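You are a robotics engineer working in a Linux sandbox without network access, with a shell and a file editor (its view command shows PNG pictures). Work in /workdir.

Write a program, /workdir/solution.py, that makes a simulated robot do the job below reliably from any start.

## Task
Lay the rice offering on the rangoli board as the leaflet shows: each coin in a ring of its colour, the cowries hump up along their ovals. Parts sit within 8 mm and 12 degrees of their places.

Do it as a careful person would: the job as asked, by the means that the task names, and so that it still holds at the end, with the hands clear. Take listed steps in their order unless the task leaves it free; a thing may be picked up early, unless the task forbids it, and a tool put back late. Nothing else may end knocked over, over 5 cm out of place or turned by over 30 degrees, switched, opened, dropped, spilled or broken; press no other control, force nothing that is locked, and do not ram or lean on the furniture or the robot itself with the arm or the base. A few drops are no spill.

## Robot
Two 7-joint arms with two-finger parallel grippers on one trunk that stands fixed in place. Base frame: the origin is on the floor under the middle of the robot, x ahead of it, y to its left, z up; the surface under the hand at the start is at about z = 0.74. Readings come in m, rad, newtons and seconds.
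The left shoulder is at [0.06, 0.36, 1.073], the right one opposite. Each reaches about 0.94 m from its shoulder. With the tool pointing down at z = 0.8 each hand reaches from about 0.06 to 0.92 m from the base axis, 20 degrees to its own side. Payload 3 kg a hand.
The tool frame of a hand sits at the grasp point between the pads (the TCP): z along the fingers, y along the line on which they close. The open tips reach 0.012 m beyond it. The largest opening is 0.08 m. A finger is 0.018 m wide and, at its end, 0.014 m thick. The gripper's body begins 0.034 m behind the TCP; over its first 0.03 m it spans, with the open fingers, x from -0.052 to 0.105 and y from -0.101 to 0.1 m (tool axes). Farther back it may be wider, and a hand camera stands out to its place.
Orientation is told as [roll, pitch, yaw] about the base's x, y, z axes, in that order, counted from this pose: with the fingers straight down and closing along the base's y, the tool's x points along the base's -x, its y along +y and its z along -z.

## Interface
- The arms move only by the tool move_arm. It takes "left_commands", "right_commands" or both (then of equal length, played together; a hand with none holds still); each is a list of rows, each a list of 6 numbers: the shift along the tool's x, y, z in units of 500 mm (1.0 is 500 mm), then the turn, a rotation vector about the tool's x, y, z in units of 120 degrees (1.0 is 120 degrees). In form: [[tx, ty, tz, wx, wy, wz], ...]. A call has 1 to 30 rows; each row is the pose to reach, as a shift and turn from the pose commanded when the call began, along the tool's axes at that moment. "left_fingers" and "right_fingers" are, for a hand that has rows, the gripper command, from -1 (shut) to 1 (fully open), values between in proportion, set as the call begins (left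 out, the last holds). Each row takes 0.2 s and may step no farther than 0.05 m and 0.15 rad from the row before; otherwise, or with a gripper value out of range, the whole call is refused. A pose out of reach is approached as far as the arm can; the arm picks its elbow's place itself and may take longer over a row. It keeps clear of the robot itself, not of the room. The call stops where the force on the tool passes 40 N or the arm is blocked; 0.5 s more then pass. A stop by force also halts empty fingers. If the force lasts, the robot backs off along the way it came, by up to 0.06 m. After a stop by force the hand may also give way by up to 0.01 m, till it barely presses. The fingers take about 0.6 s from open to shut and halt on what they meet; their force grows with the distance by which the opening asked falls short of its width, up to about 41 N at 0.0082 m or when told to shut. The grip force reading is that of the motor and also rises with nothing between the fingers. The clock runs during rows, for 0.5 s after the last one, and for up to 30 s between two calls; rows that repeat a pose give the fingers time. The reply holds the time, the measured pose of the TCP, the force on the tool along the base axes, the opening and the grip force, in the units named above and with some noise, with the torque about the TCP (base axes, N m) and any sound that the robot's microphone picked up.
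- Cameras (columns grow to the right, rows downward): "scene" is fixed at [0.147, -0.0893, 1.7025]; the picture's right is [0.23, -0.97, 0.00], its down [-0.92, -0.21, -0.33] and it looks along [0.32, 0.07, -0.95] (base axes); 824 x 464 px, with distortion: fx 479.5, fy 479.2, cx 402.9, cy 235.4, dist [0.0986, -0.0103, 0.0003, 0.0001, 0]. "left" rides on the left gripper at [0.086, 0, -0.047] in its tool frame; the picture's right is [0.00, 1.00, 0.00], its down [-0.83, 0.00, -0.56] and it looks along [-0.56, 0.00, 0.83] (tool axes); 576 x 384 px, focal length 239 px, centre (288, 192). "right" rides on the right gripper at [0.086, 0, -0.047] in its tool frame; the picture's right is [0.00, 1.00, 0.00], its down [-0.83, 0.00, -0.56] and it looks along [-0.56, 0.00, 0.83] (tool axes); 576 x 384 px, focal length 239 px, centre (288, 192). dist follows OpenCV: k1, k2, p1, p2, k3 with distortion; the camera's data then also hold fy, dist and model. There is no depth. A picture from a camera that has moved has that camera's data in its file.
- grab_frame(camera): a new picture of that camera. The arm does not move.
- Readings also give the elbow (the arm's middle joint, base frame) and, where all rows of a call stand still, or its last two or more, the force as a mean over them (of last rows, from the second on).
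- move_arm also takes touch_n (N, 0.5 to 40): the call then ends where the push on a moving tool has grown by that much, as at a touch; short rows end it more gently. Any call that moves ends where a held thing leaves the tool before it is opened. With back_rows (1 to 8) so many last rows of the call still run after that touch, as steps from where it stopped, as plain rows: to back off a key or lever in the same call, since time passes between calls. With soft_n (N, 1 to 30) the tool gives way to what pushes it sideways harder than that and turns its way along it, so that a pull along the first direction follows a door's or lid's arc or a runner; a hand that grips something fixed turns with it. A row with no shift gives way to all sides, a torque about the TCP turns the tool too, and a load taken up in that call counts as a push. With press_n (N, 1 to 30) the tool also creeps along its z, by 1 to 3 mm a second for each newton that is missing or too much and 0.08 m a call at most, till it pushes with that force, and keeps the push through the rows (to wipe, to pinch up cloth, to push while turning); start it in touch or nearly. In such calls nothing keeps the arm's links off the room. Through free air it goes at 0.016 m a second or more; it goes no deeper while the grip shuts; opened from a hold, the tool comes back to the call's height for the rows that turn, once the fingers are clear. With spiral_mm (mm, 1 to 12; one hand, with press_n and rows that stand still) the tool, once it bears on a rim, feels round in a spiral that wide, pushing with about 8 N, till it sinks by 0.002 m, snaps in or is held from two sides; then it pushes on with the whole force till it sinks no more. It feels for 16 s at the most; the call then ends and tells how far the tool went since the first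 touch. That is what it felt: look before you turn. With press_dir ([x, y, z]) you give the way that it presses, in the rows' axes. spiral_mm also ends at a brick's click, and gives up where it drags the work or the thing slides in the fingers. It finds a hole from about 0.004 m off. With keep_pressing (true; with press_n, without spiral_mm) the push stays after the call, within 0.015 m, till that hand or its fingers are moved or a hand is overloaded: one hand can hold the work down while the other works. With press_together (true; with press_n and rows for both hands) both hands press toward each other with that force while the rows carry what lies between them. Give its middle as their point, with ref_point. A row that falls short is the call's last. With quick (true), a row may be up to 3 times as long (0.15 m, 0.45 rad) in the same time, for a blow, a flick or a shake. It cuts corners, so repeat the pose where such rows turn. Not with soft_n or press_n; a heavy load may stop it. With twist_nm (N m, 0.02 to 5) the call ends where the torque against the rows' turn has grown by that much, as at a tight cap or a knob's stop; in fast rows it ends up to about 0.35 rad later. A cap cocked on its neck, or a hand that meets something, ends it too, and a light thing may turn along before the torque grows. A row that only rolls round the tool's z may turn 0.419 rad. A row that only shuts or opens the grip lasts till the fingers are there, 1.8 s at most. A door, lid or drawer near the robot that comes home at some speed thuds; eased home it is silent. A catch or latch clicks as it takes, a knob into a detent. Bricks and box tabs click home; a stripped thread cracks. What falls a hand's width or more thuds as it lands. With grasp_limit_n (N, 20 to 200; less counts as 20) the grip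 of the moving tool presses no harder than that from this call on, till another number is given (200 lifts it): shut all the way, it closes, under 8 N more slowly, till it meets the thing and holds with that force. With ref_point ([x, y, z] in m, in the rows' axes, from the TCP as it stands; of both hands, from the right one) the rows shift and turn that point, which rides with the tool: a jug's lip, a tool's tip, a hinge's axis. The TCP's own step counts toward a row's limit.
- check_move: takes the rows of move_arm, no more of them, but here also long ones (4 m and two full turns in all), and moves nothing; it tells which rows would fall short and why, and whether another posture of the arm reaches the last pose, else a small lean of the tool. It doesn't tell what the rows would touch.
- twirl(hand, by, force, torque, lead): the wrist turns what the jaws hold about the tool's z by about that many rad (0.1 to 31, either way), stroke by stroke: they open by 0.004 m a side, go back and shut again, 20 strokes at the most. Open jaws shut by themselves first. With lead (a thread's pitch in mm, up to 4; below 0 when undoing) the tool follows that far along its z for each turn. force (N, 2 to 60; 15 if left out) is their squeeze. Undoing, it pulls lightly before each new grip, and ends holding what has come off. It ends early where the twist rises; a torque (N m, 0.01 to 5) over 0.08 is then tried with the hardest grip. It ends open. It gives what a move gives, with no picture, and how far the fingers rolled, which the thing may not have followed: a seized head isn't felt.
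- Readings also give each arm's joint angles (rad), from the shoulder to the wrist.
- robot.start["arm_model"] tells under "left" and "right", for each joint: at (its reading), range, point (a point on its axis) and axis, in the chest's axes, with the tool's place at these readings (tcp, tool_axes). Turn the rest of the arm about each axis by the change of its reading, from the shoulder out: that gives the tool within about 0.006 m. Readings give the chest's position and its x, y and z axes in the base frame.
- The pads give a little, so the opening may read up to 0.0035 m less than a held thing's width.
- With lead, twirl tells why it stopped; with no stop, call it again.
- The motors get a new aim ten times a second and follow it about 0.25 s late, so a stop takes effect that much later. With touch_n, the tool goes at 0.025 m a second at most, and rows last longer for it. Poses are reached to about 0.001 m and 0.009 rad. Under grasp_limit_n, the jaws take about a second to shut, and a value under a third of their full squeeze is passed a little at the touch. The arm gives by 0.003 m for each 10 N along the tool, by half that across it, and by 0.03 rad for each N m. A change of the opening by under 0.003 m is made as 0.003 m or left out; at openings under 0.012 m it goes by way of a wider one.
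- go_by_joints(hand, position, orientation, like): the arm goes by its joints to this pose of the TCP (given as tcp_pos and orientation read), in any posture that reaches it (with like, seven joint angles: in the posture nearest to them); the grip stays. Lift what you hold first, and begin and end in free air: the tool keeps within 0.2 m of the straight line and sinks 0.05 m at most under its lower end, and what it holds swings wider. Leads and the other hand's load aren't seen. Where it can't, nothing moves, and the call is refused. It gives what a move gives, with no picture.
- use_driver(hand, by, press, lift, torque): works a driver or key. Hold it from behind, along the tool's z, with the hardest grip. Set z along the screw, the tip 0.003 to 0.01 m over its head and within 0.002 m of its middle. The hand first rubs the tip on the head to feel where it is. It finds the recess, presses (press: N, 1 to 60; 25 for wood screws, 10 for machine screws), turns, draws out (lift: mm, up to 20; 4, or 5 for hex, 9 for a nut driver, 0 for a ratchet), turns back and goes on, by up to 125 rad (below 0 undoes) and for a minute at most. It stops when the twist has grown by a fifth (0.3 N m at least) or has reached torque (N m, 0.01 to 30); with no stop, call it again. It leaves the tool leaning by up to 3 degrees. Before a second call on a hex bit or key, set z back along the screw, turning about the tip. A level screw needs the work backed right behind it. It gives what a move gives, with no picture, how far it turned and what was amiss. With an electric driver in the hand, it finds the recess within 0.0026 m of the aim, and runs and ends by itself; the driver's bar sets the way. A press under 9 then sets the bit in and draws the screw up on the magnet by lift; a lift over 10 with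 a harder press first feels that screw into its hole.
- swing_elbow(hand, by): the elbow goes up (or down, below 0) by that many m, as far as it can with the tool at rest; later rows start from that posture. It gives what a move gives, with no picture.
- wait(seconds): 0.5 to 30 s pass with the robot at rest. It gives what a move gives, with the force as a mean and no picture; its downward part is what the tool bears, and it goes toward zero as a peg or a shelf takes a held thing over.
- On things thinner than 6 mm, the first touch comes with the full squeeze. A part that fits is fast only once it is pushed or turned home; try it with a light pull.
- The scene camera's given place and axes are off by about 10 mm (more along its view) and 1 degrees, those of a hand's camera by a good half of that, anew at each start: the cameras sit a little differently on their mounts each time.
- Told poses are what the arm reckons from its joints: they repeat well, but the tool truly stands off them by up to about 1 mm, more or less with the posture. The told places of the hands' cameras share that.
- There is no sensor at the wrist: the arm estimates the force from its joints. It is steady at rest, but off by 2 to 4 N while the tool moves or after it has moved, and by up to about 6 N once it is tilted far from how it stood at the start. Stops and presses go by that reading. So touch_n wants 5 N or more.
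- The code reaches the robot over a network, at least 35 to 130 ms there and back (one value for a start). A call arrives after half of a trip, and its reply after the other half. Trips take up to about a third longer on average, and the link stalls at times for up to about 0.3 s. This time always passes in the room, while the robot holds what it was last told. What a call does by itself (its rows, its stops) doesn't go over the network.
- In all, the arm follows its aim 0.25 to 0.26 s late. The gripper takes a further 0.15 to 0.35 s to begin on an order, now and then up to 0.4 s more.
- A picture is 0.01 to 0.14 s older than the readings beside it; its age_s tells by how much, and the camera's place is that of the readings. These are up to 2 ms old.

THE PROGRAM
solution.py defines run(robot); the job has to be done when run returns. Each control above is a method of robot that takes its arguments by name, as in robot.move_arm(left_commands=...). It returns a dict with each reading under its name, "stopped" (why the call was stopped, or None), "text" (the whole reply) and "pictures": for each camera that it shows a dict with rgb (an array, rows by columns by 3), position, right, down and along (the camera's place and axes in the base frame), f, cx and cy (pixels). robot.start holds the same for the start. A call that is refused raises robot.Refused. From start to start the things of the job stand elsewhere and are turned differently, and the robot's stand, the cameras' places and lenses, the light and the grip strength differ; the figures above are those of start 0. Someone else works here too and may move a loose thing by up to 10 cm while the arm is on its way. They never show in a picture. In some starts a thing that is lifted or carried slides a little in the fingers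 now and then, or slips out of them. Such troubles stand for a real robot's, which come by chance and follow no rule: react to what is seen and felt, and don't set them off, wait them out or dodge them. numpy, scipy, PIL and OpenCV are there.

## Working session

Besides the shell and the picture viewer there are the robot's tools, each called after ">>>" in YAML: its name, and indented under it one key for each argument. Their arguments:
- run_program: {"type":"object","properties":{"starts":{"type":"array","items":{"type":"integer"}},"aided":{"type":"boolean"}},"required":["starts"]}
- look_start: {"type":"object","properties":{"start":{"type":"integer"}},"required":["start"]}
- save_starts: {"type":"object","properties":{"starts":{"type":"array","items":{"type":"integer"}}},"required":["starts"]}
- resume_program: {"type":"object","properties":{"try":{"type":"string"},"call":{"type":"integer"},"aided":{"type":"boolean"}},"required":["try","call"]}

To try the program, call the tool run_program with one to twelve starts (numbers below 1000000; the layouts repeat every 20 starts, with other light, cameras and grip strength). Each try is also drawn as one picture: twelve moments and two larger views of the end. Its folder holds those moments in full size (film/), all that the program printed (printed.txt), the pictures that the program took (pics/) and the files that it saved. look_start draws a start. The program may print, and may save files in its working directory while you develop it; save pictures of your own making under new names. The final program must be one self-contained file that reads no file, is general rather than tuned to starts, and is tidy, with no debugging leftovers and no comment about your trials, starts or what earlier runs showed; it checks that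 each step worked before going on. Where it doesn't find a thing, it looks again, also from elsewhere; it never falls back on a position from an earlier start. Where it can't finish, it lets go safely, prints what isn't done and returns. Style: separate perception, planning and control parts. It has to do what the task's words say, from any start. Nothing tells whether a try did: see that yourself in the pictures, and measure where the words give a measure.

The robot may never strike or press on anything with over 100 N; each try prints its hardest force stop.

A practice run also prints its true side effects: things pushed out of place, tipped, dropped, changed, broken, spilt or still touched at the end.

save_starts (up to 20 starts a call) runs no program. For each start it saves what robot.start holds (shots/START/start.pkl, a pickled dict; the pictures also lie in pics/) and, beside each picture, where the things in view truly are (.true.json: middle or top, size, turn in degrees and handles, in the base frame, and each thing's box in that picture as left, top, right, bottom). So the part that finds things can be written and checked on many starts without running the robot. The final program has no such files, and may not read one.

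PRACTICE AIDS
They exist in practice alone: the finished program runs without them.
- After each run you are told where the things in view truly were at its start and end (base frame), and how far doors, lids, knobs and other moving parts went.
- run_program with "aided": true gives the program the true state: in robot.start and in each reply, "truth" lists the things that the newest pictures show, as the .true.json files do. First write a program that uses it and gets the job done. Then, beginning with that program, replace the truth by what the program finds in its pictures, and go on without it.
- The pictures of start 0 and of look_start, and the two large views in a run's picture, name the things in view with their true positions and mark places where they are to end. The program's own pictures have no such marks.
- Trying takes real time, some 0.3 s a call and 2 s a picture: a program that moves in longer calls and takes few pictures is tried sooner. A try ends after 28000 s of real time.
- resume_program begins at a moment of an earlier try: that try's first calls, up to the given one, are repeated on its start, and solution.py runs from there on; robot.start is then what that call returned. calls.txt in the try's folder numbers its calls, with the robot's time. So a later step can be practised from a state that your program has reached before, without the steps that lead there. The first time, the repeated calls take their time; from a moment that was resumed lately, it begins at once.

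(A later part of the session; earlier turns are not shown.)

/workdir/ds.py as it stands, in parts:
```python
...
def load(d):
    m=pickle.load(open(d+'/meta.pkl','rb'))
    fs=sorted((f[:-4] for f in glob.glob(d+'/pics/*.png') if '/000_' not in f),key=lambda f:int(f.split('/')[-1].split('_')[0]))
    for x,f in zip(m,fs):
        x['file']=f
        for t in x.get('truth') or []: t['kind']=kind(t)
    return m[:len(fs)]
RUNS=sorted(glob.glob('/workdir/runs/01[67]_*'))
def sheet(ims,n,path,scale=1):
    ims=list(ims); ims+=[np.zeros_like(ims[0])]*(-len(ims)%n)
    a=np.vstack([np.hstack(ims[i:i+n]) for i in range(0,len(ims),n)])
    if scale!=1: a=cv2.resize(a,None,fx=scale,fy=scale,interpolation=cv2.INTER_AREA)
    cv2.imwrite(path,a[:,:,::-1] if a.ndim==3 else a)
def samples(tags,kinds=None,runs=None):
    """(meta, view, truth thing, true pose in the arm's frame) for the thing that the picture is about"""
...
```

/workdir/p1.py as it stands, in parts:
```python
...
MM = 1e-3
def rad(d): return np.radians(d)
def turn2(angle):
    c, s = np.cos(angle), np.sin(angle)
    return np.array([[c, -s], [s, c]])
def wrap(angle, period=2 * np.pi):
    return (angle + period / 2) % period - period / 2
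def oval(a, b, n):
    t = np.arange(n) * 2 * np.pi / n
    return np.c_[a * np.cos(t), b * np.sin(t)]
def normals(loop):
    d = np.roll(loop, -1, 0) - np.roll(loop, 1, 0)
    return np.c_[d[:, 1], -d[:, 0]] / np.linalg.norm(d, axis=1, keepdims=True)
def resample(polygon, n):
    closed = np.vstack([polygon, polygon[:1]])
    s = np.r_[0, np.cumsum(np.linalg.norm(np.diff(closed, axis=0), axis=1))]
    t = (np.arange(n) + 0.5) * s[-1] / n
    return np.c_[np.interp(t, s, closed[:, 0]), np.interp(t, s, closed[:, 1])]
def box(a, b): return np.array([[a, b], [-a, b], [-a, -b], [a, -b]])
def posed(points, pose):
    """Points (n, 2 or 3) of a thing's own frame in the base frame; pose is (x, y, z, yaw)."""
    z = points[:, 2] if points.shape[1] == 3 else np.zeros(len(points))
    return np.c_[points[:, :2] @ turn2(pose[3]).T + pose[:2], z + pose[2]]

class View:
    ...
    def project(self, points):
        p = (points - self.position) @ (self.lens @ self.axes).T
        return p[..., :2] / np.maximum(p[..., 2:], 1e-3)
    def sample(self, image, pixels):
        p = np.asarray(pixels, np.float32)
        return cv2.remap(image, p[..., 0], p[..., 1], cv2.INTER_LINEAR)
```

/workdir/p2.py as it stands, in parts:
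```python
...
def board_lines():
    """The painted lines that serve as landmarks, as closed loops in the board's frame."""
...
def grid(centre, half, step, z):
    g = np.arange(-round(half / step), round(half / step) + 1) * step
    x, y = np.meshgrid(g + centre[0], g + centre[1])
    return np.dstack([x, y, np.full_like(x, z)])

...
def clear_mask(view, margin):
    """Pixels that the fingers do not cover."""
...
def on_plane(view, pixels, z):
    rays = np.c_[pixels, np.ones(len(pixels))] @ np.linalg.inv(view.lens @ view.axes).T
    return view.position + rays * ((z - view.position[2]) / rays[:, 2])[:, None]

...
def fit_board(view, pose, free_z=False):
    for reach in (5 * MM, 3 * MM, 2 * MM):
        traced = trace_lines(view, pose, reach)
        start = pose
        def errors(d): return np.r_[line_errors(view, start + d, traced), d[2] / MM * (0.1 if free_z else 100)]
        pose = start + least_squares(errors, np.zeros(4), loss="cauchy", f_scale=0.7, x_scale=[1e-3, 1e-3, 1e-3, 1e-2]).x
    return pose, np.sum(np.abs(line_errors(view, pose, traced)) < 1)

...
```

```bash
cd /workdir
cat > p3.py <<'E'
from p2 import *
from dataclasses import dataclass

def solid(*sections):
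    """Points of a body given as horizontal sections (height, outline), all in mm."""
    return np.vstack([np.c_[outline, np.full(len(outline), z)] for z, outline in sections]) * MM
def mirrored(half):
    half = np.array(half, float)
    return np.vstack([half, half[::-1] * ([1, -1, 1][:half.shape[1]])])
def rounded(a, b, r):
    return np.vstack([oval(r, r, 16) + c for c in box(a - r, b - r)])

COWRIE_RIM = mirrored([(16, 0.8), (11, 5.3), (6, 9), (3, 10.3), (-3, 11), (-7.5, 10.6), (-11, 8), (-15, 3.3), (-16, 0.8)])
LEAF_EDGE = mirrored([(61, 0, -5), (48, 7, 1), (35, 13, 2), (20, 19.5, 2), (0, 25.5, 2), (-20, 29, 2), (-34, 30, 2),
                      (-44, 29, 2), (-52, 24, 2), (-56.5, 16, 2), (-57, 8, 2)])
COIN = solid((0.5, oval(16, 16, 32)), (3, oval(16, 16, 32)))
@dataclass
class Look:
    shape: np.ndarray
    period: float       # yaw after which it looks the same; 0 for round things
    colours: tuple
    level: float
LOOKS = {
    "gold": Look(COIN, 0, ("gold", "glare"), 2 * MM),
    "silver": Look(COIN, 0, ("silver",), 2 * MM),
    "cowrie": Look(solid((1.5, COWRIE_RIM * 0.88), (5.5, COWRIE_RIM), (11, oval(12, 7.5, 16)), (15, oval(7, 4, 12)), (17, oval(1, 1, 4))), 2 * np.pi, ("cowrie",), 8 * MM),
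    "stool": Look(solid((30, box(44.3, 27.6))), np.pi, ("brass", "glare"), 30 * MM),
    "leaf": Look(LEAF_EDGE * MM, 2 * np.pi, ("leaf",), 2 * MM),
    "cup": Look(solid((23, oval(18.6, 18.6, 32)), (27, oval(10, 10, 12))), 0, ("rice",), 23 * MM),
    "blossom": Look(solid((1.5, oval(9, 9, 16)), (6, oval(12.5, 12.5, 24)), (12, oval(10, 10, 16)), (15, oval(4, 4, 8))), 0, ("petal",), 8 * MM),
    "tray1": Look(solid((14, rounded(85, 125, 12))), np.pi, ("tray", "cowrie", "gold", "silver"), 14 * MM),
    "tray2": Look(solid((17, rounded(95, 125, 12))), np.pi, ("tray", "cowrie", "brass", "leaf"), 17 * MM),
}
# colour as (log R/G, log G/B, log brightness) against the board's white paint: middle, spread
PALETTE = {
    "gold": ((0.20, 1.04, -0.7), (0.07, 0.16, 0.6)),
    "glare": ((0.05, 0.60, 0.15), (0.08, 0.25, 0.12)),
    "brass": ((0.23, 0.68, -0.9), (0.06, 0.08, 0.6)),
    "cowrie": ((0.14, 0.54, -0.4), (0.06, 0.08, 0.5)),
    "tray": ((0.215, 0.41, -0.6), (0.04, 0.06, 0.6)),
    "table": ((0.33, 0.25, -0.9), (0.08, 0.10, 0.6)),
    "magenta": ((0.90, -0.35, -1.1), (0.25, 0.20, 0.6)),
    "leaf": ((-0.55, 0.80, -1.2), (0.20, 0.30, 0.6)),
    "petal": ((0.01, 0.06, -1.1), (0.06, 0.08, 0.35)),
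    "silver": ((0.00, 0.01, -0.25), (0.06, 0.07, 0.35)),
    "rice": ((0.03, 0.11, -0.2), (0.06, 0.07, 0.35)),
}
RIVALS = {"gold": ("brass", "cowrie", "tray", "table", "magenta", "leaf", "silver"),
          "silver": ("tray", "table", "magenta", "leaf", "petal", "cowrie"),
          "cowrie": ("tray", "table", "magenta", "leaf", "gold", "rice", "petal"),
          "stool": ("tray", "table", "magenta", "leaf", "rice", "petal"),
          "leaf": ("tray", "table", "magenta", "brass", "gold", "rice", "petal", "cowrie"),
          "cup": ("tray", "table", "magenta", "leaf", "petal", "brass", "cowrie"),
          "blossom": ("tray", "table", "magenta", "leaf", "rice", "silver", "brass"),
          "tray1": ("table", "magenta"), "tray2": ("table", "magenta")}

def colour_image(view, white):
    log = np.log((view.rgb + 6) / (np.asarray(white, np.float32) + 6))
    return np.dstack([log[..., 0] - log[..., 1], log[..., 1] - log[..., 2], log.mean(2)]).astype(np.float32)

def likeness(colour, kind):
    def distance(names):
        return np.min([np.linalg.norm((colour - np.float32(PALETTE[n][0])) / np.float32(PALETTE[n][1]), axis=-1) for n in names], 0)
    own, other = distance(LOOKS[kind].colours), np.minimum(distance(RIVALS[kind]), 4.0)
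    return np.clip(0.5 + 0.5 * (other - own) / 1.2, 0, 1).astype(np.float32)

def edge_field(colour, step):
    """Direction of the colour edges as a double-angle vector, of length about one on a clear edge."""
    smooth = cv2.GaussianBlur(colour * np.float32([2, 2, 1]), (0, 0), max(0.6, 0.6 * MM / step))
    gx, gy = (cv2.Sobel(smooth, -1, *d, scale=MM / step / 8) for d in ((1, 0), (0, 1)))
    xx, yy, xy = (gx * gx).sum(2), (gy * gy).sum(2), (gx * gy).sum(2)
    energy = xx + yy
    norm = 0.5 * energy + cv2.GaussianBlur(energy, (0, 0), max(1.5, 2 * MM / step)) + (0.035 * min(1, MM / step)) ** 2
    return (xx - yy) / norm, 2 * xy / norm

def silhouette(view, look, pose):
    """Outline of a thing as the camera casts it on the plane at the thing's own level, about its middle."""
    points = posed(look.shape, pose)
    scale = (pose[2] + look.level - view.position[2]) / (points[:, 2] - view.position[2])
    cast = view.position[:2] + (points[:, :2] - view.position[:2]) * scale[:, None] - pose[:2]
    return cv2.convexHull(cast.astype(np.float32))[:, 0]

def score_maps(view, kind, centre, z, half, step, yaws):
    """Colour and outline agreement for every place within half of centre and every yaw."""
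    look = LOOKS[kind]
    outlines = [silhouette(view, look, np.r_[centre, z, yaw]) for yaw in yaws]
    band = max(3, round(3 * MM / step))
    size = int(max(np.abs(o).max() for o in outlines) / step) + band + 2
    ground = grid(centre, (round(half / step) + size) * step, step, z + look.level)
    pixels = view.project(ground)
    colour = view.sample(view.colour, pixels)
    clear = (cv2.erode(view.sample(view.clear, pixels), np.ones((5, 5))) > 0.99).astype(np.float32)
    like = (likeness(colour, kind) - 0.3) * clear + 0.3
    edges = np.dstack(edge_field(colour, step)) * clear[..., None]
    fills, rims, seen = [], [], []
    for outline in outlines:
        inside = np.zeros((2 * size + 1,) * 2, np.uint8)
        cv2.fillConvexPoly(inside, np.round((outline / step + size) * 16).astype(np.int32), 255, cv2.LINE_AA, 4)
        inside = inside.astype(np.float32) / 255
        around = cv2.dilate(inside, cv2.getStructuringElement(cv2.MORPH_ELLIPSE, (2 * band + 1,) * 2)) - inside
        loop = resample(outline / step + size, 240)
        n = normals(loop)
        rim = np.zeros(inside.shape + (2,), np.float32)
        np.add.at(rim, tuple(np.round(loop[:, ::-1]).astype(int).T), np.c_[n[:, 0] ** 2 - n[:, 1] ** 2, 2 * n[:, 0] * n[:, 1]] / len(loop))
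        fills.append(cv2.matchTemplate(like, inside / inside.sum() - around / around.sum(), cv2.TM_CCORR))
        rims.append(cv2.matchTemplate(edges, rim, cv2.TM_CCORR))
    return np.array(fills), np.array(rims), ground[size:-size, size:-size, :2]

def fit_part(view, kind, guess, half=10 * MM, spread=np.pi):
    """Pose of a thing near a guess, at the guess's height, with its colour and outline scores."""
    look = LOOKS[kind]
    pose = np.array(guess, float)
    big = np.abs(look.shape[:, :2]).max() > 30 * MM
    for half, step, spread, turn in ((half, 1.5 * MM if big else 1 * MM, min(spread, look.period / 2), rad(4 if big else 9)),
                                     (2.5 * MM, 0.5 * MM, rad(4 if big else 9), rad(1 if big else 1.5))):
        yaws = pose[3] + turn * np.arange(-round(spread / turn), round(spread / turn) + 1) if look.period else [pose[3]]
        fill, rim, places = score_maps(view, kind, pose[:2], pose[2], half, step, yaws)
        total = 0.5 * fill + rim
        best = np.unravel_index(total.argmax(), total.shape)
        weight = np.maximum(total - total[best] + 0.03, 0)
        pose = np.r_[places[best[1:]], pose[2], yaws[best[0]]]
    pose[:2] = np.tensordot(weight.sum(0), places) / weight.sum()
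    pose[3] = weight.sum((1, 2)) @ yaws / weight.sum()
    return pose, fill[best], rim[best]
E
cat >> ds.py <<'E'
def prep(x,v):
    from p3 import colour_image,clear_mask
    global _WH
    try: _WH
    except NameError: _WH=pickle.load(open('/workdir/white.pkl','rb'))
    v.colour=colour_image(v,_WH[x['run'],x['hand']]); v.clear=clear_mask(v,0.003); return v
E
cat > t5.py <<'E'
from p3 import *; from ds import *; import sys,time
from multiprocessing import Pool
cv2.setNumThreads(1)
kinds=sys.argv[1:] or None
def work(d):
    rng=np.random.default_rng(0); R=[]
    for x,v,t,p in samples(['lookA','lookB','after'],kinds,[d]):
        if t['tilt']>3: continue
        k=t['kind']; prep(x,v)
        if k=='leaf': p[2]+=0.007
        g=p+np.r_[rng.uniform(-.006,.006,2),0,rng.uniform(-3,3)]; t0=time.time()
        q,f,r=fit_part(v,k,g)
        fw=(p[:2]-v.position[:2]); fw/=np.linalg.norm(fw); e=(q-p)[:2]*1e3
        R.append((k,x['tag'],e@fw,e@[-fw[1],fw[0]],np.degrees(wrap(q[3]-p[3],np.pi if k!='leaf' else 2*np.pi)) if LOOKS[k].period else 0,f,r,time.time()-t0,x['file'],p,q))
    return R
if __name__=='__main__':
    R=sum(Pool(2).map(work,RUNS),[]); pickle.dump(R,open('res.pkl','wb'))
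    for k in LOOKS:
        for tag in('lookA','lookB','after'):
            a=np.array([r[2:8] for r in R if r[0]==k and r[1]==tag])
            if len(a): print('%-7s %-5s n%3d fwd %4.1f+-%.1f lat %4.1f+-%.1f max %4.1f yaw %4.1f+-%.1f max %4.1f fill %.2f/%.2f rim %.2f/%.2f t%.2f'%(k,tag,len(a),a[:,0].mean(),a[:,0].std(),a[:,1].mean(),a[:,1].std(),np.hypot(a[:,0],a[:,1]).max(),a[:,2].mean(),a[:,2].std(),abs(a[:,2]).max(),a[:,3].min(),np.median(a[:,3]),a[:,4].min(),np.median(a[:,4]),a[:,5].mean()))
E
time python3 t5.py
```

```text
gold    lookA n 42 fwd  0.7+-0.6 lat  0.2+-0.4 max  2.2 yaw  0.0+-0.0 max  0.0 fill 0.84/0.86 rim 0.91/1.04 t0.01
gold    lookB n 42 fwd  0.1+-0.6 lat  0.3+-0.4 max  1.4 yaw  0.0+-0.0 max  0.0 fill 0.80/0.89 rim 0.74/0.98 t0.01
gold    after n 17 fwd  0.8+-1.4 lat -0.6+-2.3 max  5.2 yaw  0.0+-0.0 max  0.0 fill 0.43/0.58 rim 0.44/0.48 t0.01
silver  lookA n 30 fwd  0.2+-0.6 lat  0.2+-0.5 max  1.3 yaw  0.0+-0.0 max  0.0 fill 0.75/0.95 rim 0.76/1.15 t0.01
silver  lookB n 31 fwd  0.4+-0.7 lat  0.1+-0.4 max  1.5 yaw  0.0+-0.0 max  0.0 fill 0.60/0.90 rim 0.73/1.06 t0.01
silver  after n 22 fwd  0.8+-2.1 lat  0.5+-2.5 max  6.2 yaw  0.0+-0.0 max  0.0 fill 0.35/0.49 rim 0.39/0.48 t0.01
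cowrie  lookA n 70 fwd -0.0+-1.0 lat  0.1+-0.7 max  3.0 yaw  2.1+-4.5 max 12.0 fill 0.35/0.63 rim 0.53/0.72 t0.07
cowrie  lookB n 74 fwd -0.4+-0.9 lat  0.3+-0.7 max  2.9 yaw  1.2+-8.1 max 19.2 fill 0.26/0.53 rim 0.46/0.72 t0.08
cowrie  after n 40 fwd -1.0+-1.5 lat  0.1+-1.0 max  4.4 yaw  0.7+-11.8 max 44.5 fill 0.41/0.56 rim 0.51/0.60 t0.08
stool   lookA n 15 fwd -0.3+-0.5 lat  0.1+-0.4 max  1.3 yaw -0.0+-0.4 max  0.8 fill 0.68/0.83 rim 0.89/1.00 t0.14
stool   lookB n 15 fwd -0.6+-0.5 lat  0.1+-0.4 max  1.6 yaw  0.0+-0.3 max  0.6 fill 0.59/0.77 rim 0.84/0.97 t0.14
stool   after n 10 fwd  0.5+-0.9 lat -0.1+-0.5 max  2.1 yaw  0.0+-0.3 max  0.6 fill 0.83/0.89 rim 0.80/0.87 t0.14
leaf    lookA n 18 fwd -2.9+-0.8 lat -0.2+-0.5 max  3.8 yaw -0.0+-0.3 max  0.6 fill 0.62/0.73 rim 0.75/0.77 t0.28
leaf    lookB n 18 fwd -3.7+-0.6 lat -0.2+-0.4 max  4.9 yaw -0.2+-0.3 max  0.7 fill 0.68/0.78 rim 0.72/0.75 t0.27
leaf    after n  9 fwd -2.2+-0.7 lat  0.1+-0.5 max  3.6 yaw  0.1+-0.4 max  0.7 fill 0.77/0.79 rim 0.69/0.72 t0.27
cup     lookA n 13 fwd -0.3+-0.6 lat  0.1+-0.6 max  1.3 yaw  0.0+-0.0 max  0.0 fill 0.84/0.93 rim 0.58/1.11 t0.01
cup     lookB n 14 fwd -1.3+-0.6 lat  0.1+-0.6 max  2.2 yaw  0.0+-0.0 max  0.0 fill 0.70/0.89 rim 0.60/0.97 t0.01
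cup     after n  9 fwd -1.2+-0.7 lat -0.3+-0.7 max  2.4 yaw  0.0+-0.0 max  0.0 fill 0.85/0.91 rim 0.65/0.76 t0.01
blossom lookA n 27 fwd  0.3+-0.7 lat -0.0+-0.6 max  1.6 yaw  0.0+-0.0 max  0.0 fill 0.54/0.76 rim 0.43/0.57 t0.01
blossom lookB n 29 fwd  0.4+-0.7 lat -0.2+-0.5 max  2.0 yaw  0.0+-0.0 max  0.0 fill 0.54/0.70 rim 0.42/0.59 t0.01
blossom after n 18 fwd  1.4+-1.6 lat -0.4+-0.7 max  3.7 yaw  0.0+-0.0 max  0.0 fill 0.36/0.59 rim 0.27/0.49 t0.01
real	0m24.391s
user	0m43.988s
sys	0m0.747s
```

```bash
cd /workdir && cat > t6.py <<'E'
from p3 import *; from ds import *; import sys
R=pickle.load(open('res.pkl','rb')); cal=pickle.load(open('cal.pkl','rb')); WH=pickle.load(open('white.pkl','rb'))
def show(r,half=0.028,n=200):
    k,f,p,q=r[0],r[8],r[9],r[10]; d=f.split('/pics')[0]; h=f.split('_')[-1]
    v=View(pic(f),0.07,cal[d,h][0]); G=grid(p[:2],half,2*half/n,p[2]+LOOKS[k].level)[:n,:n]; px=v.project(G)
    im=v.sample(v.rgb,px); im=np.clip(im/np.percentile(im,99.5)*255,0,255).astype(np.uint8)
    lk=(likeness(v.sample(colour_image(v,WH[d,h]),px),k)*255).astype(np.uint8); lk=np.dstack([lk]*3)
    o=im.copy()
    for pose,c in((p,(0,255,0)),(q,(0,0,255))):
        s=(silhouette(v,LOOKS[k],pose)+pose[:2]-p[:2]+half)/(2*half/n)
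        for a in(o,lk): cv2.polylines(a,[(s*16).astype(np.int32)],True,c,1,cv2.LINE_AA,4)
    return np.vstack([im,o,lk])
ims=[]
for k,tag,key,n in(('cowrie','lookA',4,3),('cowrie','after',4,3),('silver','after',3,1),('gold','after',3,1)):
    ims+=[show(r) for r in sorted([r for r in R if r[0]==k and r[1]==tag],key=lambda r:-abs(r[key]))[:n]]
ims+=[show([r for r in R if r[0]=='leaf' and r[1]=='lookB'][0],0.07)]
sheet(ims,9,'v/a.png')
E
python3 t6.py
```

```text
(no output)
```

View /workdir/v/a.png

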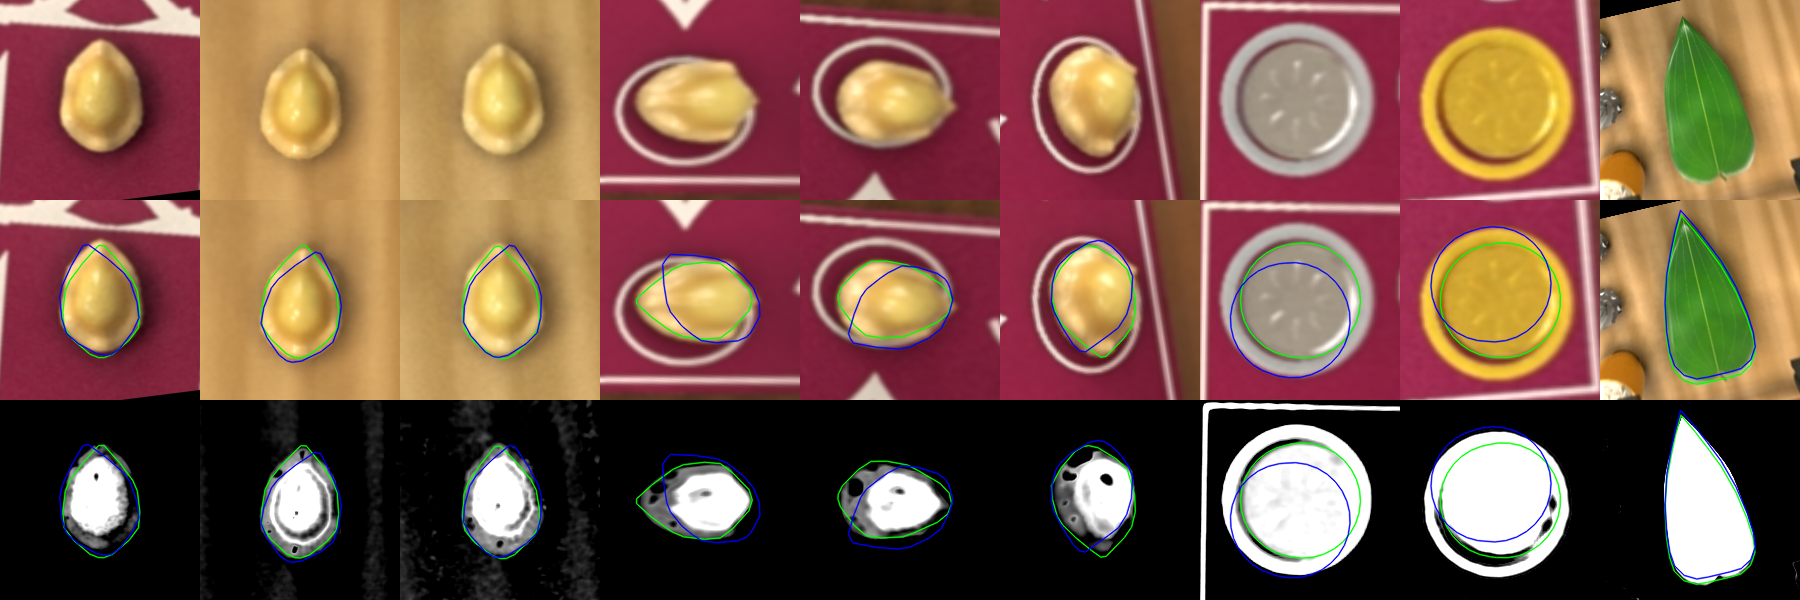

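```bash
cd /workdir && cat > t7.py <<'E'
# fit hull points of a part so that its outline lies on picture edges
from p3 import *; from ds import *; import sys
from scipy.ndimage import map_coordinates
kind=sys.argv[1]; look=LOOKS[kind]
S=[]; step=0.4*MM; half={'cowrie':.028,'blossom':.026,'leaf':.075,'cup':.03}[kind]
for x,v,t,p in samples(['lookA','lookB','after','final','held']):
    if x['tag']=='held': continue
    prep(x,v)
    for t in x['truth']:
        if t['kind']!=kind or t['tilt']>2: continue
        p=np.r_[t['centre'][:2]+x['off'],t['foot_top_z'][0]+(0.007 if kind=='leaf' else 0),rad(t['yaw'])]
        d=np.linalg.norm(p[:2]-v.position[:2]); H=v.position[2]-p[2]
        if d>1.0*H or np.hypot(d,H)>0.19 or (kind=='leaf' and x.get('name')!='betel'): continue
        G=grid(p[:2],half,step,p[2]+look.level); px=v.project(G)
        cl=v.sample(v.clear,px)
        if cl.mean()<0.95: continue
        c=v.sample(v.colour,px); sm=cv2.GaussianBlur(c[...,2] if kind=='cowrie' else likeness(c,kind),(0,0),0.5*MM/step)
        gx,gy=(cv2.Sobel(sm,-1,*dd,scale=MM/step/8) for dd in((1,0),(0,1))); e=gx*gx+gy*gy
        nrm=np.sqrt(0.3*e+cv2.GaussianBlur(e,(0,0),2.5*MM/step)+0.03**2)
        S.append((v.position,p,gx/nrm,gy/nrm))
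rng=np.random.default_rng(0); S=[S[i] for i in rng.permutation(len(S))[:220]]; print(len(S))
n0=round(half/step); sh=np.stack(np.meshgrid(np.arange(-4,5),np.arange(-4,5)),-1).reshape(-1,2)
class V: pass
def score(P,full=False):
    lk=Look(mirrored(P)*MM,0,(),look.level); tot=[];offs=[]
    for pos,p,gx,gy in S:
        V.position=pos; L=resample(silhouette(V,lk,p)/step+n0,64); n=normals(L)
        q=(L[None]+sh[:,None]).astype(np.float32)
        s=-(cv2.remap(gx,q,None,1)*n[:,0]+cv2.remap(gy,q,None,1)*n[:,1]).mean(1)-0.004*(sh**2).sum(1)
        tot.append(s.max()); offs.append(sh[s.argmax()]*step@turn2(p[3])/MM)
    return (np.mean(tot),np.mean(offs,0)) if full else np.mean(tot)
P={'cowrie':[(16,1,5),(13,5,4),(8,8.5,4),(2,10.3,4),(-4,11,4),(-9,10,4),(-13,7,4),(-15.5,2.5,4),(14,2,1),(5,8,1),(-6,9,1),(-13,4,1),(-8,8,10),(-13,1,11),(-5,2,16.5),(3,3,15),(14,1,8),(2,7,11)],
   'leaf':(LEAF_EDGE[:11]).tolist()}[kind]
P=np.array(P,float); best=score(P); print(best)
for d in(1.0,1.0,0.6,0.6,0.3):
    for i in range(len(P)):
        for j in range(3):
            for s in(d,-d):
                Q=P.copy(); Q[i,j]+=s*(1.5 if j==2 else 1); Q[i,1]=abs(Q[i,1])
                if kind=='cowrie' and not 0<=Q[i,2]<=17: continue
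                sc=score(Q)
                if sc>best+2e-4: best=sc;P=Q;break
    print(d,score(P,True))
print(np.round(P,1).tolist())
E
(python3 t7.py cowrie > o1.txt & python3 t7.py leaf > o2.txt; wait); cat o1.txt o2.txt
```

```text
220
0.9167079997014392
1.0 (np.float64(1.0518600007107943), array([-0.26086567,  0.06422763]))
1.0 (np.float64(1.0826633389531342), array([-0.16503187,  0.03930174]))
0.6 (np.float64(1.089537576119753), array([-0.04184819,  0.03466656]))
0.6 (np.float64(1.0903791962695686), array([0.00440999, 0.03631903]))
0.3 (np.float64(1.0926361665587794), array([-0.01475765,  0.02663714]))
[[16.0, 1.0, 4.1], [12.4, 6.0, 2.5], [8.0, 9.5, 5.5], [2.0, 10.3, 1.0], [-5.6, 12.0, 4.0], [-10.0, 10.3, 5.5], [-13.0, 7.0, 2.5], [-15.8, 2.5, 4.9], [15.0, 1.6, 1.4], [6.0, 9.0, 1.0], [-8.0, 10.0, 1.0], [-14.3, 3.0, 1.0], [-6.6, 9.0, 9.6], [-12.0, 0.4, 11.0], [-3.0, 3.0, 16.5], [3.0, 3.0, 15.0], [14.6, 0.0, 8.0], [3.0, 7.0, 11.0]]
32
0.7213153410464287
1.0 (np.float64(1.0110157427525102), array([0.88315536, 0.17331635]))
1.0 (np.float64(1.239505340937141), array([0.50541472, 0.21323321]))
0.6 (np.float64(1.2678562304929688), array([0.30533661, 0.22502352]))
0.6 (np.float64(1.2731300858578272), array([0.19347461, 0.22069205]))
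0.3 (np.float64(1.27742265080429), array([0.14177875, 0.23256346]))
[[59.9, 0.6, -2.6], [47.4, 8.0, 4.0], [36.0, 15.0, 0.2], [22.6, 21.5, 5.9], [3.5, 26.5, 2.2], [-19.4, 29.0, 2.0], [-32.4, 30.0, 2.0], [-41.8, 29.0, 2.0], [-50.7, 24.0, 2.0], [-55.9, 17.6, 2.0], [-57.0, 10.5, 2.0]]
```

```bash
cd /workdir && python3 - <<'E'
s=open('p3.py').read()
a=s.index("COWRIE_RIM ="); e=s.index("COIN =")
s=s[:a]+'''COWRIE = mirrored([(16, 1, 4), (12.4, 6, 2.5), (8, 9.5, 5.5), (-5.6, 11.8, 4), (-10, 10.3, 5.5), (-13, 7, 2.5), (-15.8, 2.5, 5),
                   (15, 1.6, 1.4), (6, 9, 1), (-8, 10, 1), (-14.3, 3, 1), (-6.6, 9, 9.6), (-12, 0.4, 11), (-3, 3, 16.5),
                   (3, 3, 15), (14.6, 0, 8)])
LEAF_EDGE = mirrored([(60, 0.6, -3), (47, 8.3, 1), (35, 15, 2), (20, 21.7, 2), (3.5, 26.5, 2), (-19.5, 29.3, 2), (-32.5, 30, 2),
                      (-42, 29, 2), (-50.7, 24, 2), (-56, 17.6, 2), (-57, 10.5, 2)])
'''+s[e:]
a=s.index('    "cowrie": Look('); e=s.index('    "stool": Look(')
s=s[:a]+'    "cowrie": Look(COWRIE * MM, 2 * np.pi, ("cowrie",), 6 * MM),\n'+s[e:]
s=s.replace("solid((23, oval(18.6, 18.6, 32)), (27, oval(10, 10, 12))), 0, (\"rice\",), 23","solid((21.5, oval(18.6, 18.6, 32)), (26, oval(10, 10, 12))), 0, (\"rice\",), 21.5")
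a=s.index("def likeness"); e=s.index("def silhouette")
s=s[:a]+'''OPT=dict(signed=0.5,wfill=0.5,soft=0.03,sig=0.6)
def likeness(colour, kind, over_board):
    def distance(names):
        return np.min([np.linalg.norm((colour - np.float32(PALETTE[n][0])) / np.float32(PALETTE[n][1]), axis=-1) for n in names], 0)
    own, other = distance(LOOKS[kind].colours), distance(RIVALS[kind])
    if kind == "cowrie":
        own = np.where(over_board, np.minimum(own, distance(["tray"])), own)
        other = np.where(over_board, distance(set(RIVALS[kind]) - {"tray", "table"}), other)
    return np.clip(0.5 + 0.5 * (np.minimum(other, 4.0) - own) / 1.2, 0, 1).astype(np.float32)

def board_masks(view, pose):
    field, paint = np.zeros((2,) + view.rgb.shape[:2], np.float32)
    def fill(mask, loop): cv2.fillConvexPoly(mask, np.round(view.project(posed(loop, pose)) * 16).astype(np.int32), 1.0, shift=4)
    def front(loop): return (posed(loop, pose) - view.position) @ view.axes[2]
    for i, loop in enumerate(board_lines()):
        side = normals(loop) * (3.0 if i % 2 else 1.8) * MM
        for j in range(len(loop)):
            quad = np.array([loop[j - 1] - side[j - 1], loop[j - 1] + side[j - 1], loop[j] + side[j], loop[j] - side[j]])
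            if front(quad).min() > 0.01: fill(paint, quad)
    for x in np.arange(-4, 5, 2) * BOARD_HALF / 5:
        for y in np.arange(-4, 5, 2) * BOARD_HALF / 5:
            quad = box(BOARD_HALF / 5, BOARD_HALF / 5) + [x, y]
            if front(quad).min() > 0.01: fill(field, quad)
    return field, paint

def edge_field(colour, step):
    """Direction of the colour edges as a double-angle vector, of length about one on a clear edge."""
    smooth = cv2.GaussianBlur(colour * np.float32([2, 2, 1]), (0, 0), max(0.6, OPT['sig'] * MM / step))
    gx, gy = (cv2.Sobel(smooth, -1, *d, scale=MM / step / 8) for d in ((1, 0), (0, 1)))
    xx, yy, xy = (gx * gx).sum(2), (gy * gy).sum(2), (gx * gy).sum(2)
    energy = xx + yy
    norm = 0.5 * energy + cv2.GaussianBlur(energy, (0, 0), max(1.5, 2 * MM / step)) + (0.035 * min(1, MM / step)) ** 2
    return (xx - yy) / norm, 2 * xy / norm, gx[..., 2] / np.sqrt(norm), gy[..., 2] / np.sqrt(norm)

'''+s[e:]
a=s.index("    like = (likeness"); e=s.index("    fills, rims, seen")
s=s[:a]+'''    like = (likeness(colour, kind, view.sample(view.field, pixels) > 0.5) - 0.3) * clear + 0.3
    paint = view.sample(view.paint, pixels) * (kind in ("gold", "silver"))
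    like = np.dstack([np.minimum(like, 1 - 0.4 * paint), like * (1 - paint)])
    edges = np.dstack(edge_field(colour, step)) * (clear * (1 - paint))[..., None]
    signed = OPT['signed'] * (kind == "cowrie")
'''+s[e:]
s=s.replace("inside.shape + (2,)","inside.shape + (4,)").replace("np.c_[n[:, 0] ** 2 - n[:, 1] ** 2, 2 * n[:, 0] * n[:, 1]] / len(loop)","np.c_[(n[:, 0] ** 2 - n[:, 1] ** 2) * (1 - signed), 2 * n[:, 0] * n[:, 1] * (1 - signed), -n * signed] / len(loop)")
s=s.replace("inside / inside.sum() - around / around.sum()","np.dstack([inside / inside.sum(), -around / around.sum()])")
s=s.replace("total = 0.5 * fill + rim","total = OPT['wfill'] * fill + rim").replace("total[best] + 0.03","total[best] + OPT['soft']")
open('p3.py','w').write(s)
s=open('ds.py').read()
s=s.replace("v.clear=clear_mask(v,0.003); return v","""v.clear=clear_mask(v,0.003)
    from p3 import board_masks,fit_board
    b=x['board']; B=[t for t in x['truth'] if t['kind']=='board']
    if B: b=np.r_[B[0]['centre'][:2]+x['off'],b[2:]]
    if x['tag']=='after': b=fit_board(v,b)[0]
    v.field,v.paint=board_masks(v,b); return v""")
open('ds.py','w').write(s)
s=open('t5.py').read()
s=s.replace("kinds=sys.argv[1:] or None","kinds=[a for a in sys.argv[1:] if '=' not in a] or None\nfor a in sys.argv[1:]:\n    if '=' in a: OPT[a.split('=')[0]]=float(a.split('=')[1])")
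open('t5.py','w').write(s)
E
python3 t5.py gold silver leaf cup | grep -E "after|leaf"; for o in signed=0 signed=0.5 signed=1 "signed=0.6 soft=0.08" "signed=0.6 soft=0.08 wfill=0.25"; do echo $o; python3 t5.py cowrie $o; done
```

```text
gold    after n 17 fwd  0.9+-0.6 lat  0.5+-0.4 max  2.2 yaw  0.0+-0.0 max  0.0 fill 0.84/0.87 rim 0.31/0.36 t0.01
silver  after n 22 fwd  1.0+-0.6 lat  0.2+-0.5 max  1.9 yaw  0.0+-0.0 max  0.0 fill 0.68/0.88 rim 0.31/0.38 t0.01
leaf    lookA n 18 fwd -0.7+-0.6 lat -0.2+-0.6 max  1.9 yaw -0.1+-0.3 max  0.8 fill 0.81/0.92 rim 0.86/0.92 t0.40
leaf    lookB n 18 fwd -0.2+-0.6 lat -0.2+-0.5 max  1.3 yaw -0.0+-0.4 max  0.8 fill 0.84/0.94 rim 0.84/0.88 t0.40
leaf    after n  9 fwd  0.3+-0.6 lat  0.0+-0.5 max  1.3 yaw -0.0+-0.4 max  0.7 fill 0.93/0.94 rim 0.83/0.88 t0.40
cup     after n  9 fwd  0.1+-0.7 lat -0.2+-0.7 max  1.7 yaw  0.0+-0.0 max  0.0 fill 0.86/0.92 rim 0.59/0.72 t0.01
signed=0
cowrie  lookA n 70 fwd  0.5+-0.7 lat  0.4+-0.6 max  2.3 yaw -0.1+-0.8 max  2.8 fill 0.30/0.64 rim 0.69/0.95 t0.11
cowrie  lookB n 74 fwd  0.8+-0.8 lat  0.4+-0.5 max  2.9 yaw -0.2+-0.7 max  2.1 fill -0.08/0.55 rim 0.56/0.79 t0.13
cowrie  after n 40 fwd -0.0+-0.6 lat  0.2+-0.4 max  2.1 yaw -0.1+-1.8 max  5.8 fill -0.08/0.78 rim 0.62/0.70 t0.12
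signed=0.5
cowrie  lookA n 70 fwd  0.5+-0.7 lat  0.4+-0.6 max  2.3 yaw -0.1+-0.8 max  2.8 fill 0.30/0.64 rim 0.55/0.91 t0.12
cowrie  lookB n 74 fwd  0.8+-0.8 lat  0.4+-0.5 max  2.9 yaw -0.2+-0.7 max  2.8 fill -0.08/0.55 rim 0.49/0.77 t0.13
cowrie  after n 40 fwd  0.1+-0.6 lat  0.2+-0.4 max  2.1 yaw -0.1+-1.7 max  5.7 fill -0.08/0.78 rim 0.46/0.54 t0.12
signed=1
cowrie  lookA n 70 fwd  0.5+-0.7 lat  0.4+-0.6 max  2.3 yaw -0.1+-1.0 max  3.2 fill 0.30/0.64 rim 0.41/0.90 t0.12
cowrie  lookB n 74 fwd  0.8+-0.8 lat  0.4+-0.5 max  3.0 yaw -0.7+-3.6 max 29.8 fill -0.08/0.55 rim 0.25/0.78 t0.13
cowrie  after n 40 fwd  0.5+-0.9 lat  0.2+-0.5 max  4.9 yaw  0.4+-4.2 max 23.8 fill -0.08/0.78 rim 0.31/0.38 t0.13
signed=0.6 soft=0.08
cowrie  lookA n 70 fwd  0.5+-0.7 lat  0.4+-0.6 max  2.3 yaw -0.1+-0.8 max  2.7 fill 0.30/0.64 rim 0.52/0.91 t0.12
cowrie  lookB n 74 fwd  0.8+-0.8 lat  0.4+-0.5 max  3.0 yaw -0.2+-0.8 max  3.4 fill -0.08/0.55 rim 0.44/0.77 t0.13
cowrie  after n 40 fwd  0.2+-0.6 lat  0.2+-0.4 max  2.1 yaw -0.1+-2.0 max  5.1 fill -0.08/0.78 rim 0.43/0.50 t0.13
signed=0.6 soft=0.08 wfill=0.25
cowrie  lookA n 70 fwd  0.5+-0.7 lat  0.4+-0.6 max  2.2 yaw -0.1+-0.8 max  2.7 fill 0.30/0.64 rim 0.52/0.91 t0.12
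cowrie  lookB n 74 fwd  0.8+-0.8 lat  0.4+-0.5 max  3.0 yaw -0.2+-0.8 max  3.1 fill -0.08/0.55 rim 0.44/0.77 t0.13
cowrie  after n 40 fwd  0.3+-0.7 lat  0.2+-0.5 max  3.3 yaw  0.6+-5.3 max 30.6 fill -0.08/0.78 rim 0.43/0.50 t0.13
```

```bash
cd /workdir && python3 - <<'E'
s=open('p3.py').read()
s=s.replace("OPT=dict(signed=0.5,wfill=0.5,soft=0.03,sig=0.6)","OPT=dict(signed=0.0,wfill=0.5,soft=0.05,sig=0.6)")
s+='''
def candidates(view, kind, centre, half, z, count):
    look = LOOKS[kind]
    size = np.abs(look.shape[:, :2]).max()
    step = 2 * MM if size < 30 * MM else 3 * MM
    turn = rad(30 if size < 30 * MM else 8 if size < 0.1 else 3)
    yaws = np.arange(0, look.period, turn) if look.period else [0.0]
    fill, rim, places = score_maps(view, kind, centre, z, half, step, yaws)
    total = fill + 0.5 * rim
    best, which = total.max(0), total.argmax(0)
    found = []
    for _ in range(count):
        i = np.unravel_index(best.argmax(), best.shape)
        if best[i] < 0.3: break
        found.append((np.r_[places[i], z, yaws[which[i]]], best[i]))
        best[np.linalg.norm(places - places[i], axis=2) < max(15 * MM, 0.7 * size)] = 0
    return found
'''
open('p3.py','w').write(s)
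E
cat > t8.py <<'E'
from p3 import *; from ds import *; import sys,time
from multiprocessing import Pool
cv2.setNumThreads(1)
def work(d):
    R=[]
    for x,v,_,_ in samples(['survey','lost','final'],None,[d]) if 0 else allv(d):
        prep(x,v); b=x['board']; t0=time.time()
        c=v.position[:2]+[0.05,0]
        for k in LOOKS:
            if k.startswith('tray') and x['tag']!='survey': continue
            T=[t for t in x['truth'] if t['kind']==k]; hit=set()
            z=0.74 if k.startswith('tray') else 0.757 if k=='leaf' else 0.75 if k in('gold','silver') else 0.745
            for g,s in candidates(v,k,c,0.2,z,{'cowrie':7}.get(k,4 if k in('gold','silver','blossom') else 2)):
                if g[0]>b[0]+0.145: continue
                loc=(g[:2]-b[:2])@turn2(b[3])
                if abs(loc).max()<0.125 and not k.startswith('tray'):
                    g[:3]=on_plane(v,v.project(g[:3]+[0,0,LOOKS[k].level])[None],0.76+LOOKS[k].level)[0]; g[2]=0.76
                q,f,r=fit_part(v,k,g,5*MM,rad(8) if k!='cowrie' else np.pi)
                def dist(t):
                    P=np.r_[t['centre'][:2]+x['off'],t['foot_top_z'][0]+LOOKS[k].level+(0.007 if k=='leaf' else 0)]
                    return np.linalg.norm(on_plane(v,v.project(P)[None],q[2]+LOOKS[k].level)[0,:2]-q[:2])
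                t=min(T,key=dist) if T else None
                ok=t is not None and dist(t)<0.012
                if ok: hit.add(id(t)); what='ok' if t['tilt']<5 else 'tilted'
                else:
                    o=min([t for t in x['truth'] if t['kind'] not in('board','tray1','tray2','leaflet')],key=lambda t:np.linalg.norm(t['centre'][:2]-q[:2]))
                    what='fp-'+(o['kind'] if np.linalg.norm(o['centre'][:2]-q[:2])<max(o['size'])/2+0.012 else 'none')
                R.append((k,what,f,r,x['file'],q,dist(t) if ok else 0,t))
            for t in T:
                P=np.array(t['centre'])
                if id(t) not in hit and abs(P[:2]-c).max()<0.17 and v.sample(v.clear,v.project(P+np.c_[oval(.02,.02,8),np.zeros(8)])[None]).min()>.99 and t['foot_top_z'][0]<0.77:
                    R.append((k,'miss' if t['tilt']<5 else 'miss-tilted',0,0,x['file'],np.r_[P,0],0,t))
    return R
def allv(d):
    cal=pickle.load(open('/workdir/cal.pkl','rb')); m=load(d); B0=[t for t in m[0]['truth'] if t['kind']=='board'][0]
    for x in [x for x in m if x['tag'] in('survey','final')]+[x for x in m if x['tag']=='lost'][:6]:
        mount,b=cal[d,x['hand']]; x['off']=b[:2]-B0['centre'][:2]; x['run']=d; x['board']=b
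        yield x,View(pic(x['file']),x['gap'],mount),0,0
if __name__=='__main__':
    R=sum(Pool(2).map(work,[d for d in RUNS if '43' not in d]),[]); pickle.dump(R,open('res8.pkl','wb'))
    for k in LOOKS:
        for w in sorted(set(r[1] for r in R if r[0]==k)):
            a=np.array([(r[2],r[3],r[2]+r[3],r[6]*1e3) for r in R if r[0]==k and r[1]==w]); P=[0,5,50] if w in('ok','tilted') else [50,95,100]
            if w.startswith('miss'): print(k,w,len(a)); continue
            print('%-7s %-10s n%3d fill'%(k,w,len(a)),np.round(np.percentile(a[:,0],P),2),'rim',np.round(np.percentile(a[:,1],P),2),'sum',np.round(np.percentile(a[:,2],P),2),'%.1f'%a[:,3].max() if w=='ok' else '')
E
time python3 t8.py
```

```text
gold    fp-blossom n  2 fill [-0.01 -0.   -0.  ] rim [0.67 0.67 0.67] sum [0.66 0.67 0.67] 
gold    fp-cowrie  n 26 fill [0.25 0.51 0.52] rim [0.4  0.45 0.49] sum [0.65 0.9  0.96] 
gold    fp-cup     n  3 fill [0.09 0.46 0.5 ] rim [0.41 0.43 0.43] sum [0.52 0.88 0.92] 
gold    fp-gold    n  1 fill [0.3 0.3 0.3] rim [0.18 0.18 0.18] sum [0.48 0.48 0.48] 
gold    fp-none    n 25 fill [0.05 0.26 0.27] rim [0.54 0.63 0.67] sum [0.61 0.67 0.7 ] 
gold    fp-silver  n 57 fill [0.   0.   0.02] rim [0.9  0.97 1.03] sum [0.9  0.97 1.03] 
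gold    ok         n112 fill [0.32 0.44 0.81] rim [0.09 0.19 0.5 ] sum [0.55 0.69 1.25] 9.2
gold    tilted     n  9 fill [0.77 0.77 0.79] rim [0.49 0.53 0.63] sum [1.27 1.31 1.41] 
silver  fp-blossom n  7 fill [0.27 0.48 0.51] rim [0.4  0.63 0.63] sum [0.79 0.94 0.96] 
silver  fp-cup     n 23 fill [0.44 0.51 0.52] rim [0.43 0.47 0.49] sum [0.87 0.97 0.98] 
silver  fp-gold    n 18 fill [0.   0.14 0.92] rim [0.79 0.92 1.03] sum [0.79 1.06 1.94] 
silver  fp-leaf    n  6 fill [0.37 0.44 0.44] rim [0.24 0.35 0.36] sum [0.64 0.7  0.71] 
silver  fp-none    n148 fill [0.36 0.41 0.48] rim [0.19 0.55 0.57] sum [0.56 0.76 0.82] 
silver  fp-stool   n 11 fill [0.43 0.44 0.44] rim [0.17 0.33 0.34] sum [0.6  0.68 0.69] 
silver miss 1
silver  ok         n107 fill [0.45 0.64 0.88] rim [0.21 0.25 0.83] sum [0.66 0.97 1.67] 7.7
silver  tilted     n  4 fill [0.62 0.62 0.7 ] rim [0.45 0.48 0.67] sum [1.06 1.1  1.37] 
cowrie  fp-blossom n 12 fill [-0.    0.23  0.28] rim [0.51 0.59 0.61] sum [0.56 0.6  0.61] 
cowrie  fp-cowrie  n  1 fill [0.34 0.34 0.34] rim [0.48 0.48 0.48] sum [0.82 0.82 0.82] 
cowrie  fp-cup     n  4 fill [0.19 0.23 0.24] rim [0.37 0.56 0.58] sum [0.56 0.78 0.82] 
cowrie  fp-gold    n 25 fill [0.05 0.46 0.52] rim [0.49 0.54 0.54] sum [0.53 0.9  1.01] 
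cowrie  fp-leaf    n  5 fill [0.19 0.33 0.35] rim [0.34 0.44 0.45] sum [0.58 0.76 0.8 ] 
cowrie  fp-none    n194 fill [0.   0.24 0.31] rim [0.66 0.81 0.88] sum [0.66 0.81 0.88] 
cowrie  fp-stool   n 62 fill [0.17 0.27 0.48] rim [0.34 0.4  0.41] sum [0.5  0.63 0.79] 
cowrie miss 1
cowrie miss-tilted 1
cowrie  ok         n241 fill [0.16 0.41 0.62] rim [0.31 0.59 0.74] sum [0.5  0.92 1.37] 10.4
cowrie  tilted     n 13 fill [0.13 0.14 0.19] rim [0.55 0.56 0.59] sum [0.74 0.75 0.77] 
stool   fp-cowrie  n 24 fill [0.08 0.15 0.16] rim [0.46 0.56 0.57] sum [0.52 0.59 0.71] 
stool   fp-cup     n  2 fill [0.24 0.26 0.27] rim [0.36 0.37 0.37] sum [0.6  0.63 0.64] 
stool   fp-gold    n 41 fill [0.13 0.2  0.21] rim [0.46 0.52 0.56] sum [0.59 0.68 0.73] 
stool   fp-none    n 32 fill [0.11 0.21 0.23] rim [0.45 0.53 0.53] sum [0.56 0.66 0.69] 
stool   fp-silver  n  2 fill [-0.02 -0.01 -0.01] rim [0.41 0.41 0.41] sum [0.39 0.4  0.4 ] 
stool   fp-stool   n 20 fill [0.3  0.5  0.55] rim [0.35 0.42 0.43] sum [0.65 0.86 0.89] 
stool miss 9
stool miss-tilted 1
stool   ok         n 19 fill [0.38 0.46 0.71] rim [0.53 0.54 0.71] sum [0.91 1.06 1.43] 2.2
stool   tilted     n  1 fill [0.69 0.69 0.69] rim [0.4 0.4 0.4] sum [1.09 1.09 1.09] 
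leaf    fp-blossom n  3 fill [0.43 0.46 0.46] rim [0.39 0.44 0.45] sum [0.85 0.87 0.87] 
leaf    fp-cowrie  n  2 fill [0.51 0.56 0.57] rim [0.26 0.3  0.3 ] sum [0.76 0.86 0.87] 
leaf    fp-cup     n  3 fill [0.38 0.39 0.39] rim [0.33 0.35 0.35] sum [0.73 0.73 0.73] 
leaf    fp-leaf    n 18 fill [0.47 0.56 0.56] rim [0.29 0.36 0.41] sum [0.76 0.88 0.89] 
leaf    fp-none    n  5 fill [0.26 0.3  0.3 ] rim [0.21 0.22 0.23] sum [0.47 0.49 0.49] 
leaf    fp-stool   n  4 fill [0.42 0.58 0.6 ] rim [0.33 0.35 0.36] sum [0.75 0.9  0.92] 
leaf    ok         n 21 fill [0.36 0.42 0.74] rim [0.34 0.34 0.81] sum [0.7  0.76 1.57] 10.1
leaf    tilted     n  2 fill [0.34 0.36 0.59] rim [0.48 0.48 0.51] sum [0.81 0.84 1.09] 
cup     fp-none    n 36 fill [0.25 0.31 0.32] rim [0.3  0.73 0.73] sum [0.56 0.61 0.7 ] 
cup     fp-silver  n102 fill [0.62 0.74 0.81] rim [0.48 0.71 0.73] sum [1.15 1.22 1.36] 
cup miss-tilted 1
cup     ok         n 25 fill [0.37 0.4  0.9 ] rim [0.4  0.41 0.9 ] sum [0.79 0.8  1.78] 5.5
blossom fp-cowrie  n 10 fill [0.   0.14 0.14] rim [0.61 0.71 0.73] sum [0.62 0.72 0.74] 
blossom fp-cup     n  1 fill [-0. -0. -0.] rim [0.68 0.68 0.68] sum [0.68 0.68 0.68] 
blossom fp-none    n260 fill [0.01 0.33 0.46] rim [0.74 0.8  0.82] sum [0.75 0.81 0.83] 
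blossom fp-silver  n  2 fill [0.13 0.18 0.19] rim [0.42 0.48 0.48] sum [0.55 0.66 0.67] 
blossom miss-tilted 1
blossom ok         n 58 fill [0.29 0.38 0.73] rim [0.31 0.32 0.55] sum [0.62 0.73 1.32] 5.9
blossom tilted     n  2 fill [-0.13 -0.11  0.11] rim [0.53 0.54 0.63] sum [0.59 0.61 0.74] 
tray1   fp-leaf    n 11 fill [0.47 0.51 0.51] rim [0.46 0.49 0.5 ] sum [0.93 0.97 0.98] 
tray1   fp-none    n 11 fill [0.37 0.41 0.42] rim [0.34 0.41 0.43] sum [0.72 0.78 0.79] 
tray1   fp-stool   n 11 fill [0.34 0.36 0.37] rim [0.25 0.29 0.3 ] sum [0.58 0.63 0.63] 
tray1   ok         n 11 fill [0.82 0.83 0.87] rim [0.61 0.62 0.68] sum [1.48 1.5  1.55] 1.8
tray2   fp-cowrie  n  6 fill [0.29 0.31 0.32] rim [0.23 0.32 0.34] sum [0.51 0.63 0.66] 
tray2   fp-none    n 12 fill [0.67 0.72 0.72] rim [0.47 0.56 0.57] sum [1.16 1.22 1.24] 
tray2   fp-silver  n  4 fill [0.3  0.31 0.31] rim [0.22 0.24 0.24] sum [0.53 0.54 0.54] 
tray2   fp-stool   n 11 fill [0.34 0.37 0.37] rim [0.24 0.26 0.27] sum [0.59 0.61 0.61] 
tray2   ok         n 11 fill [0.58 0.63 0.8 ] rim [0.48 0.49 0.52] sum [1.14 1.17 1.29] 6.1
real	1m55.135s
user	3m39.603s
sys	0m0.837s
```

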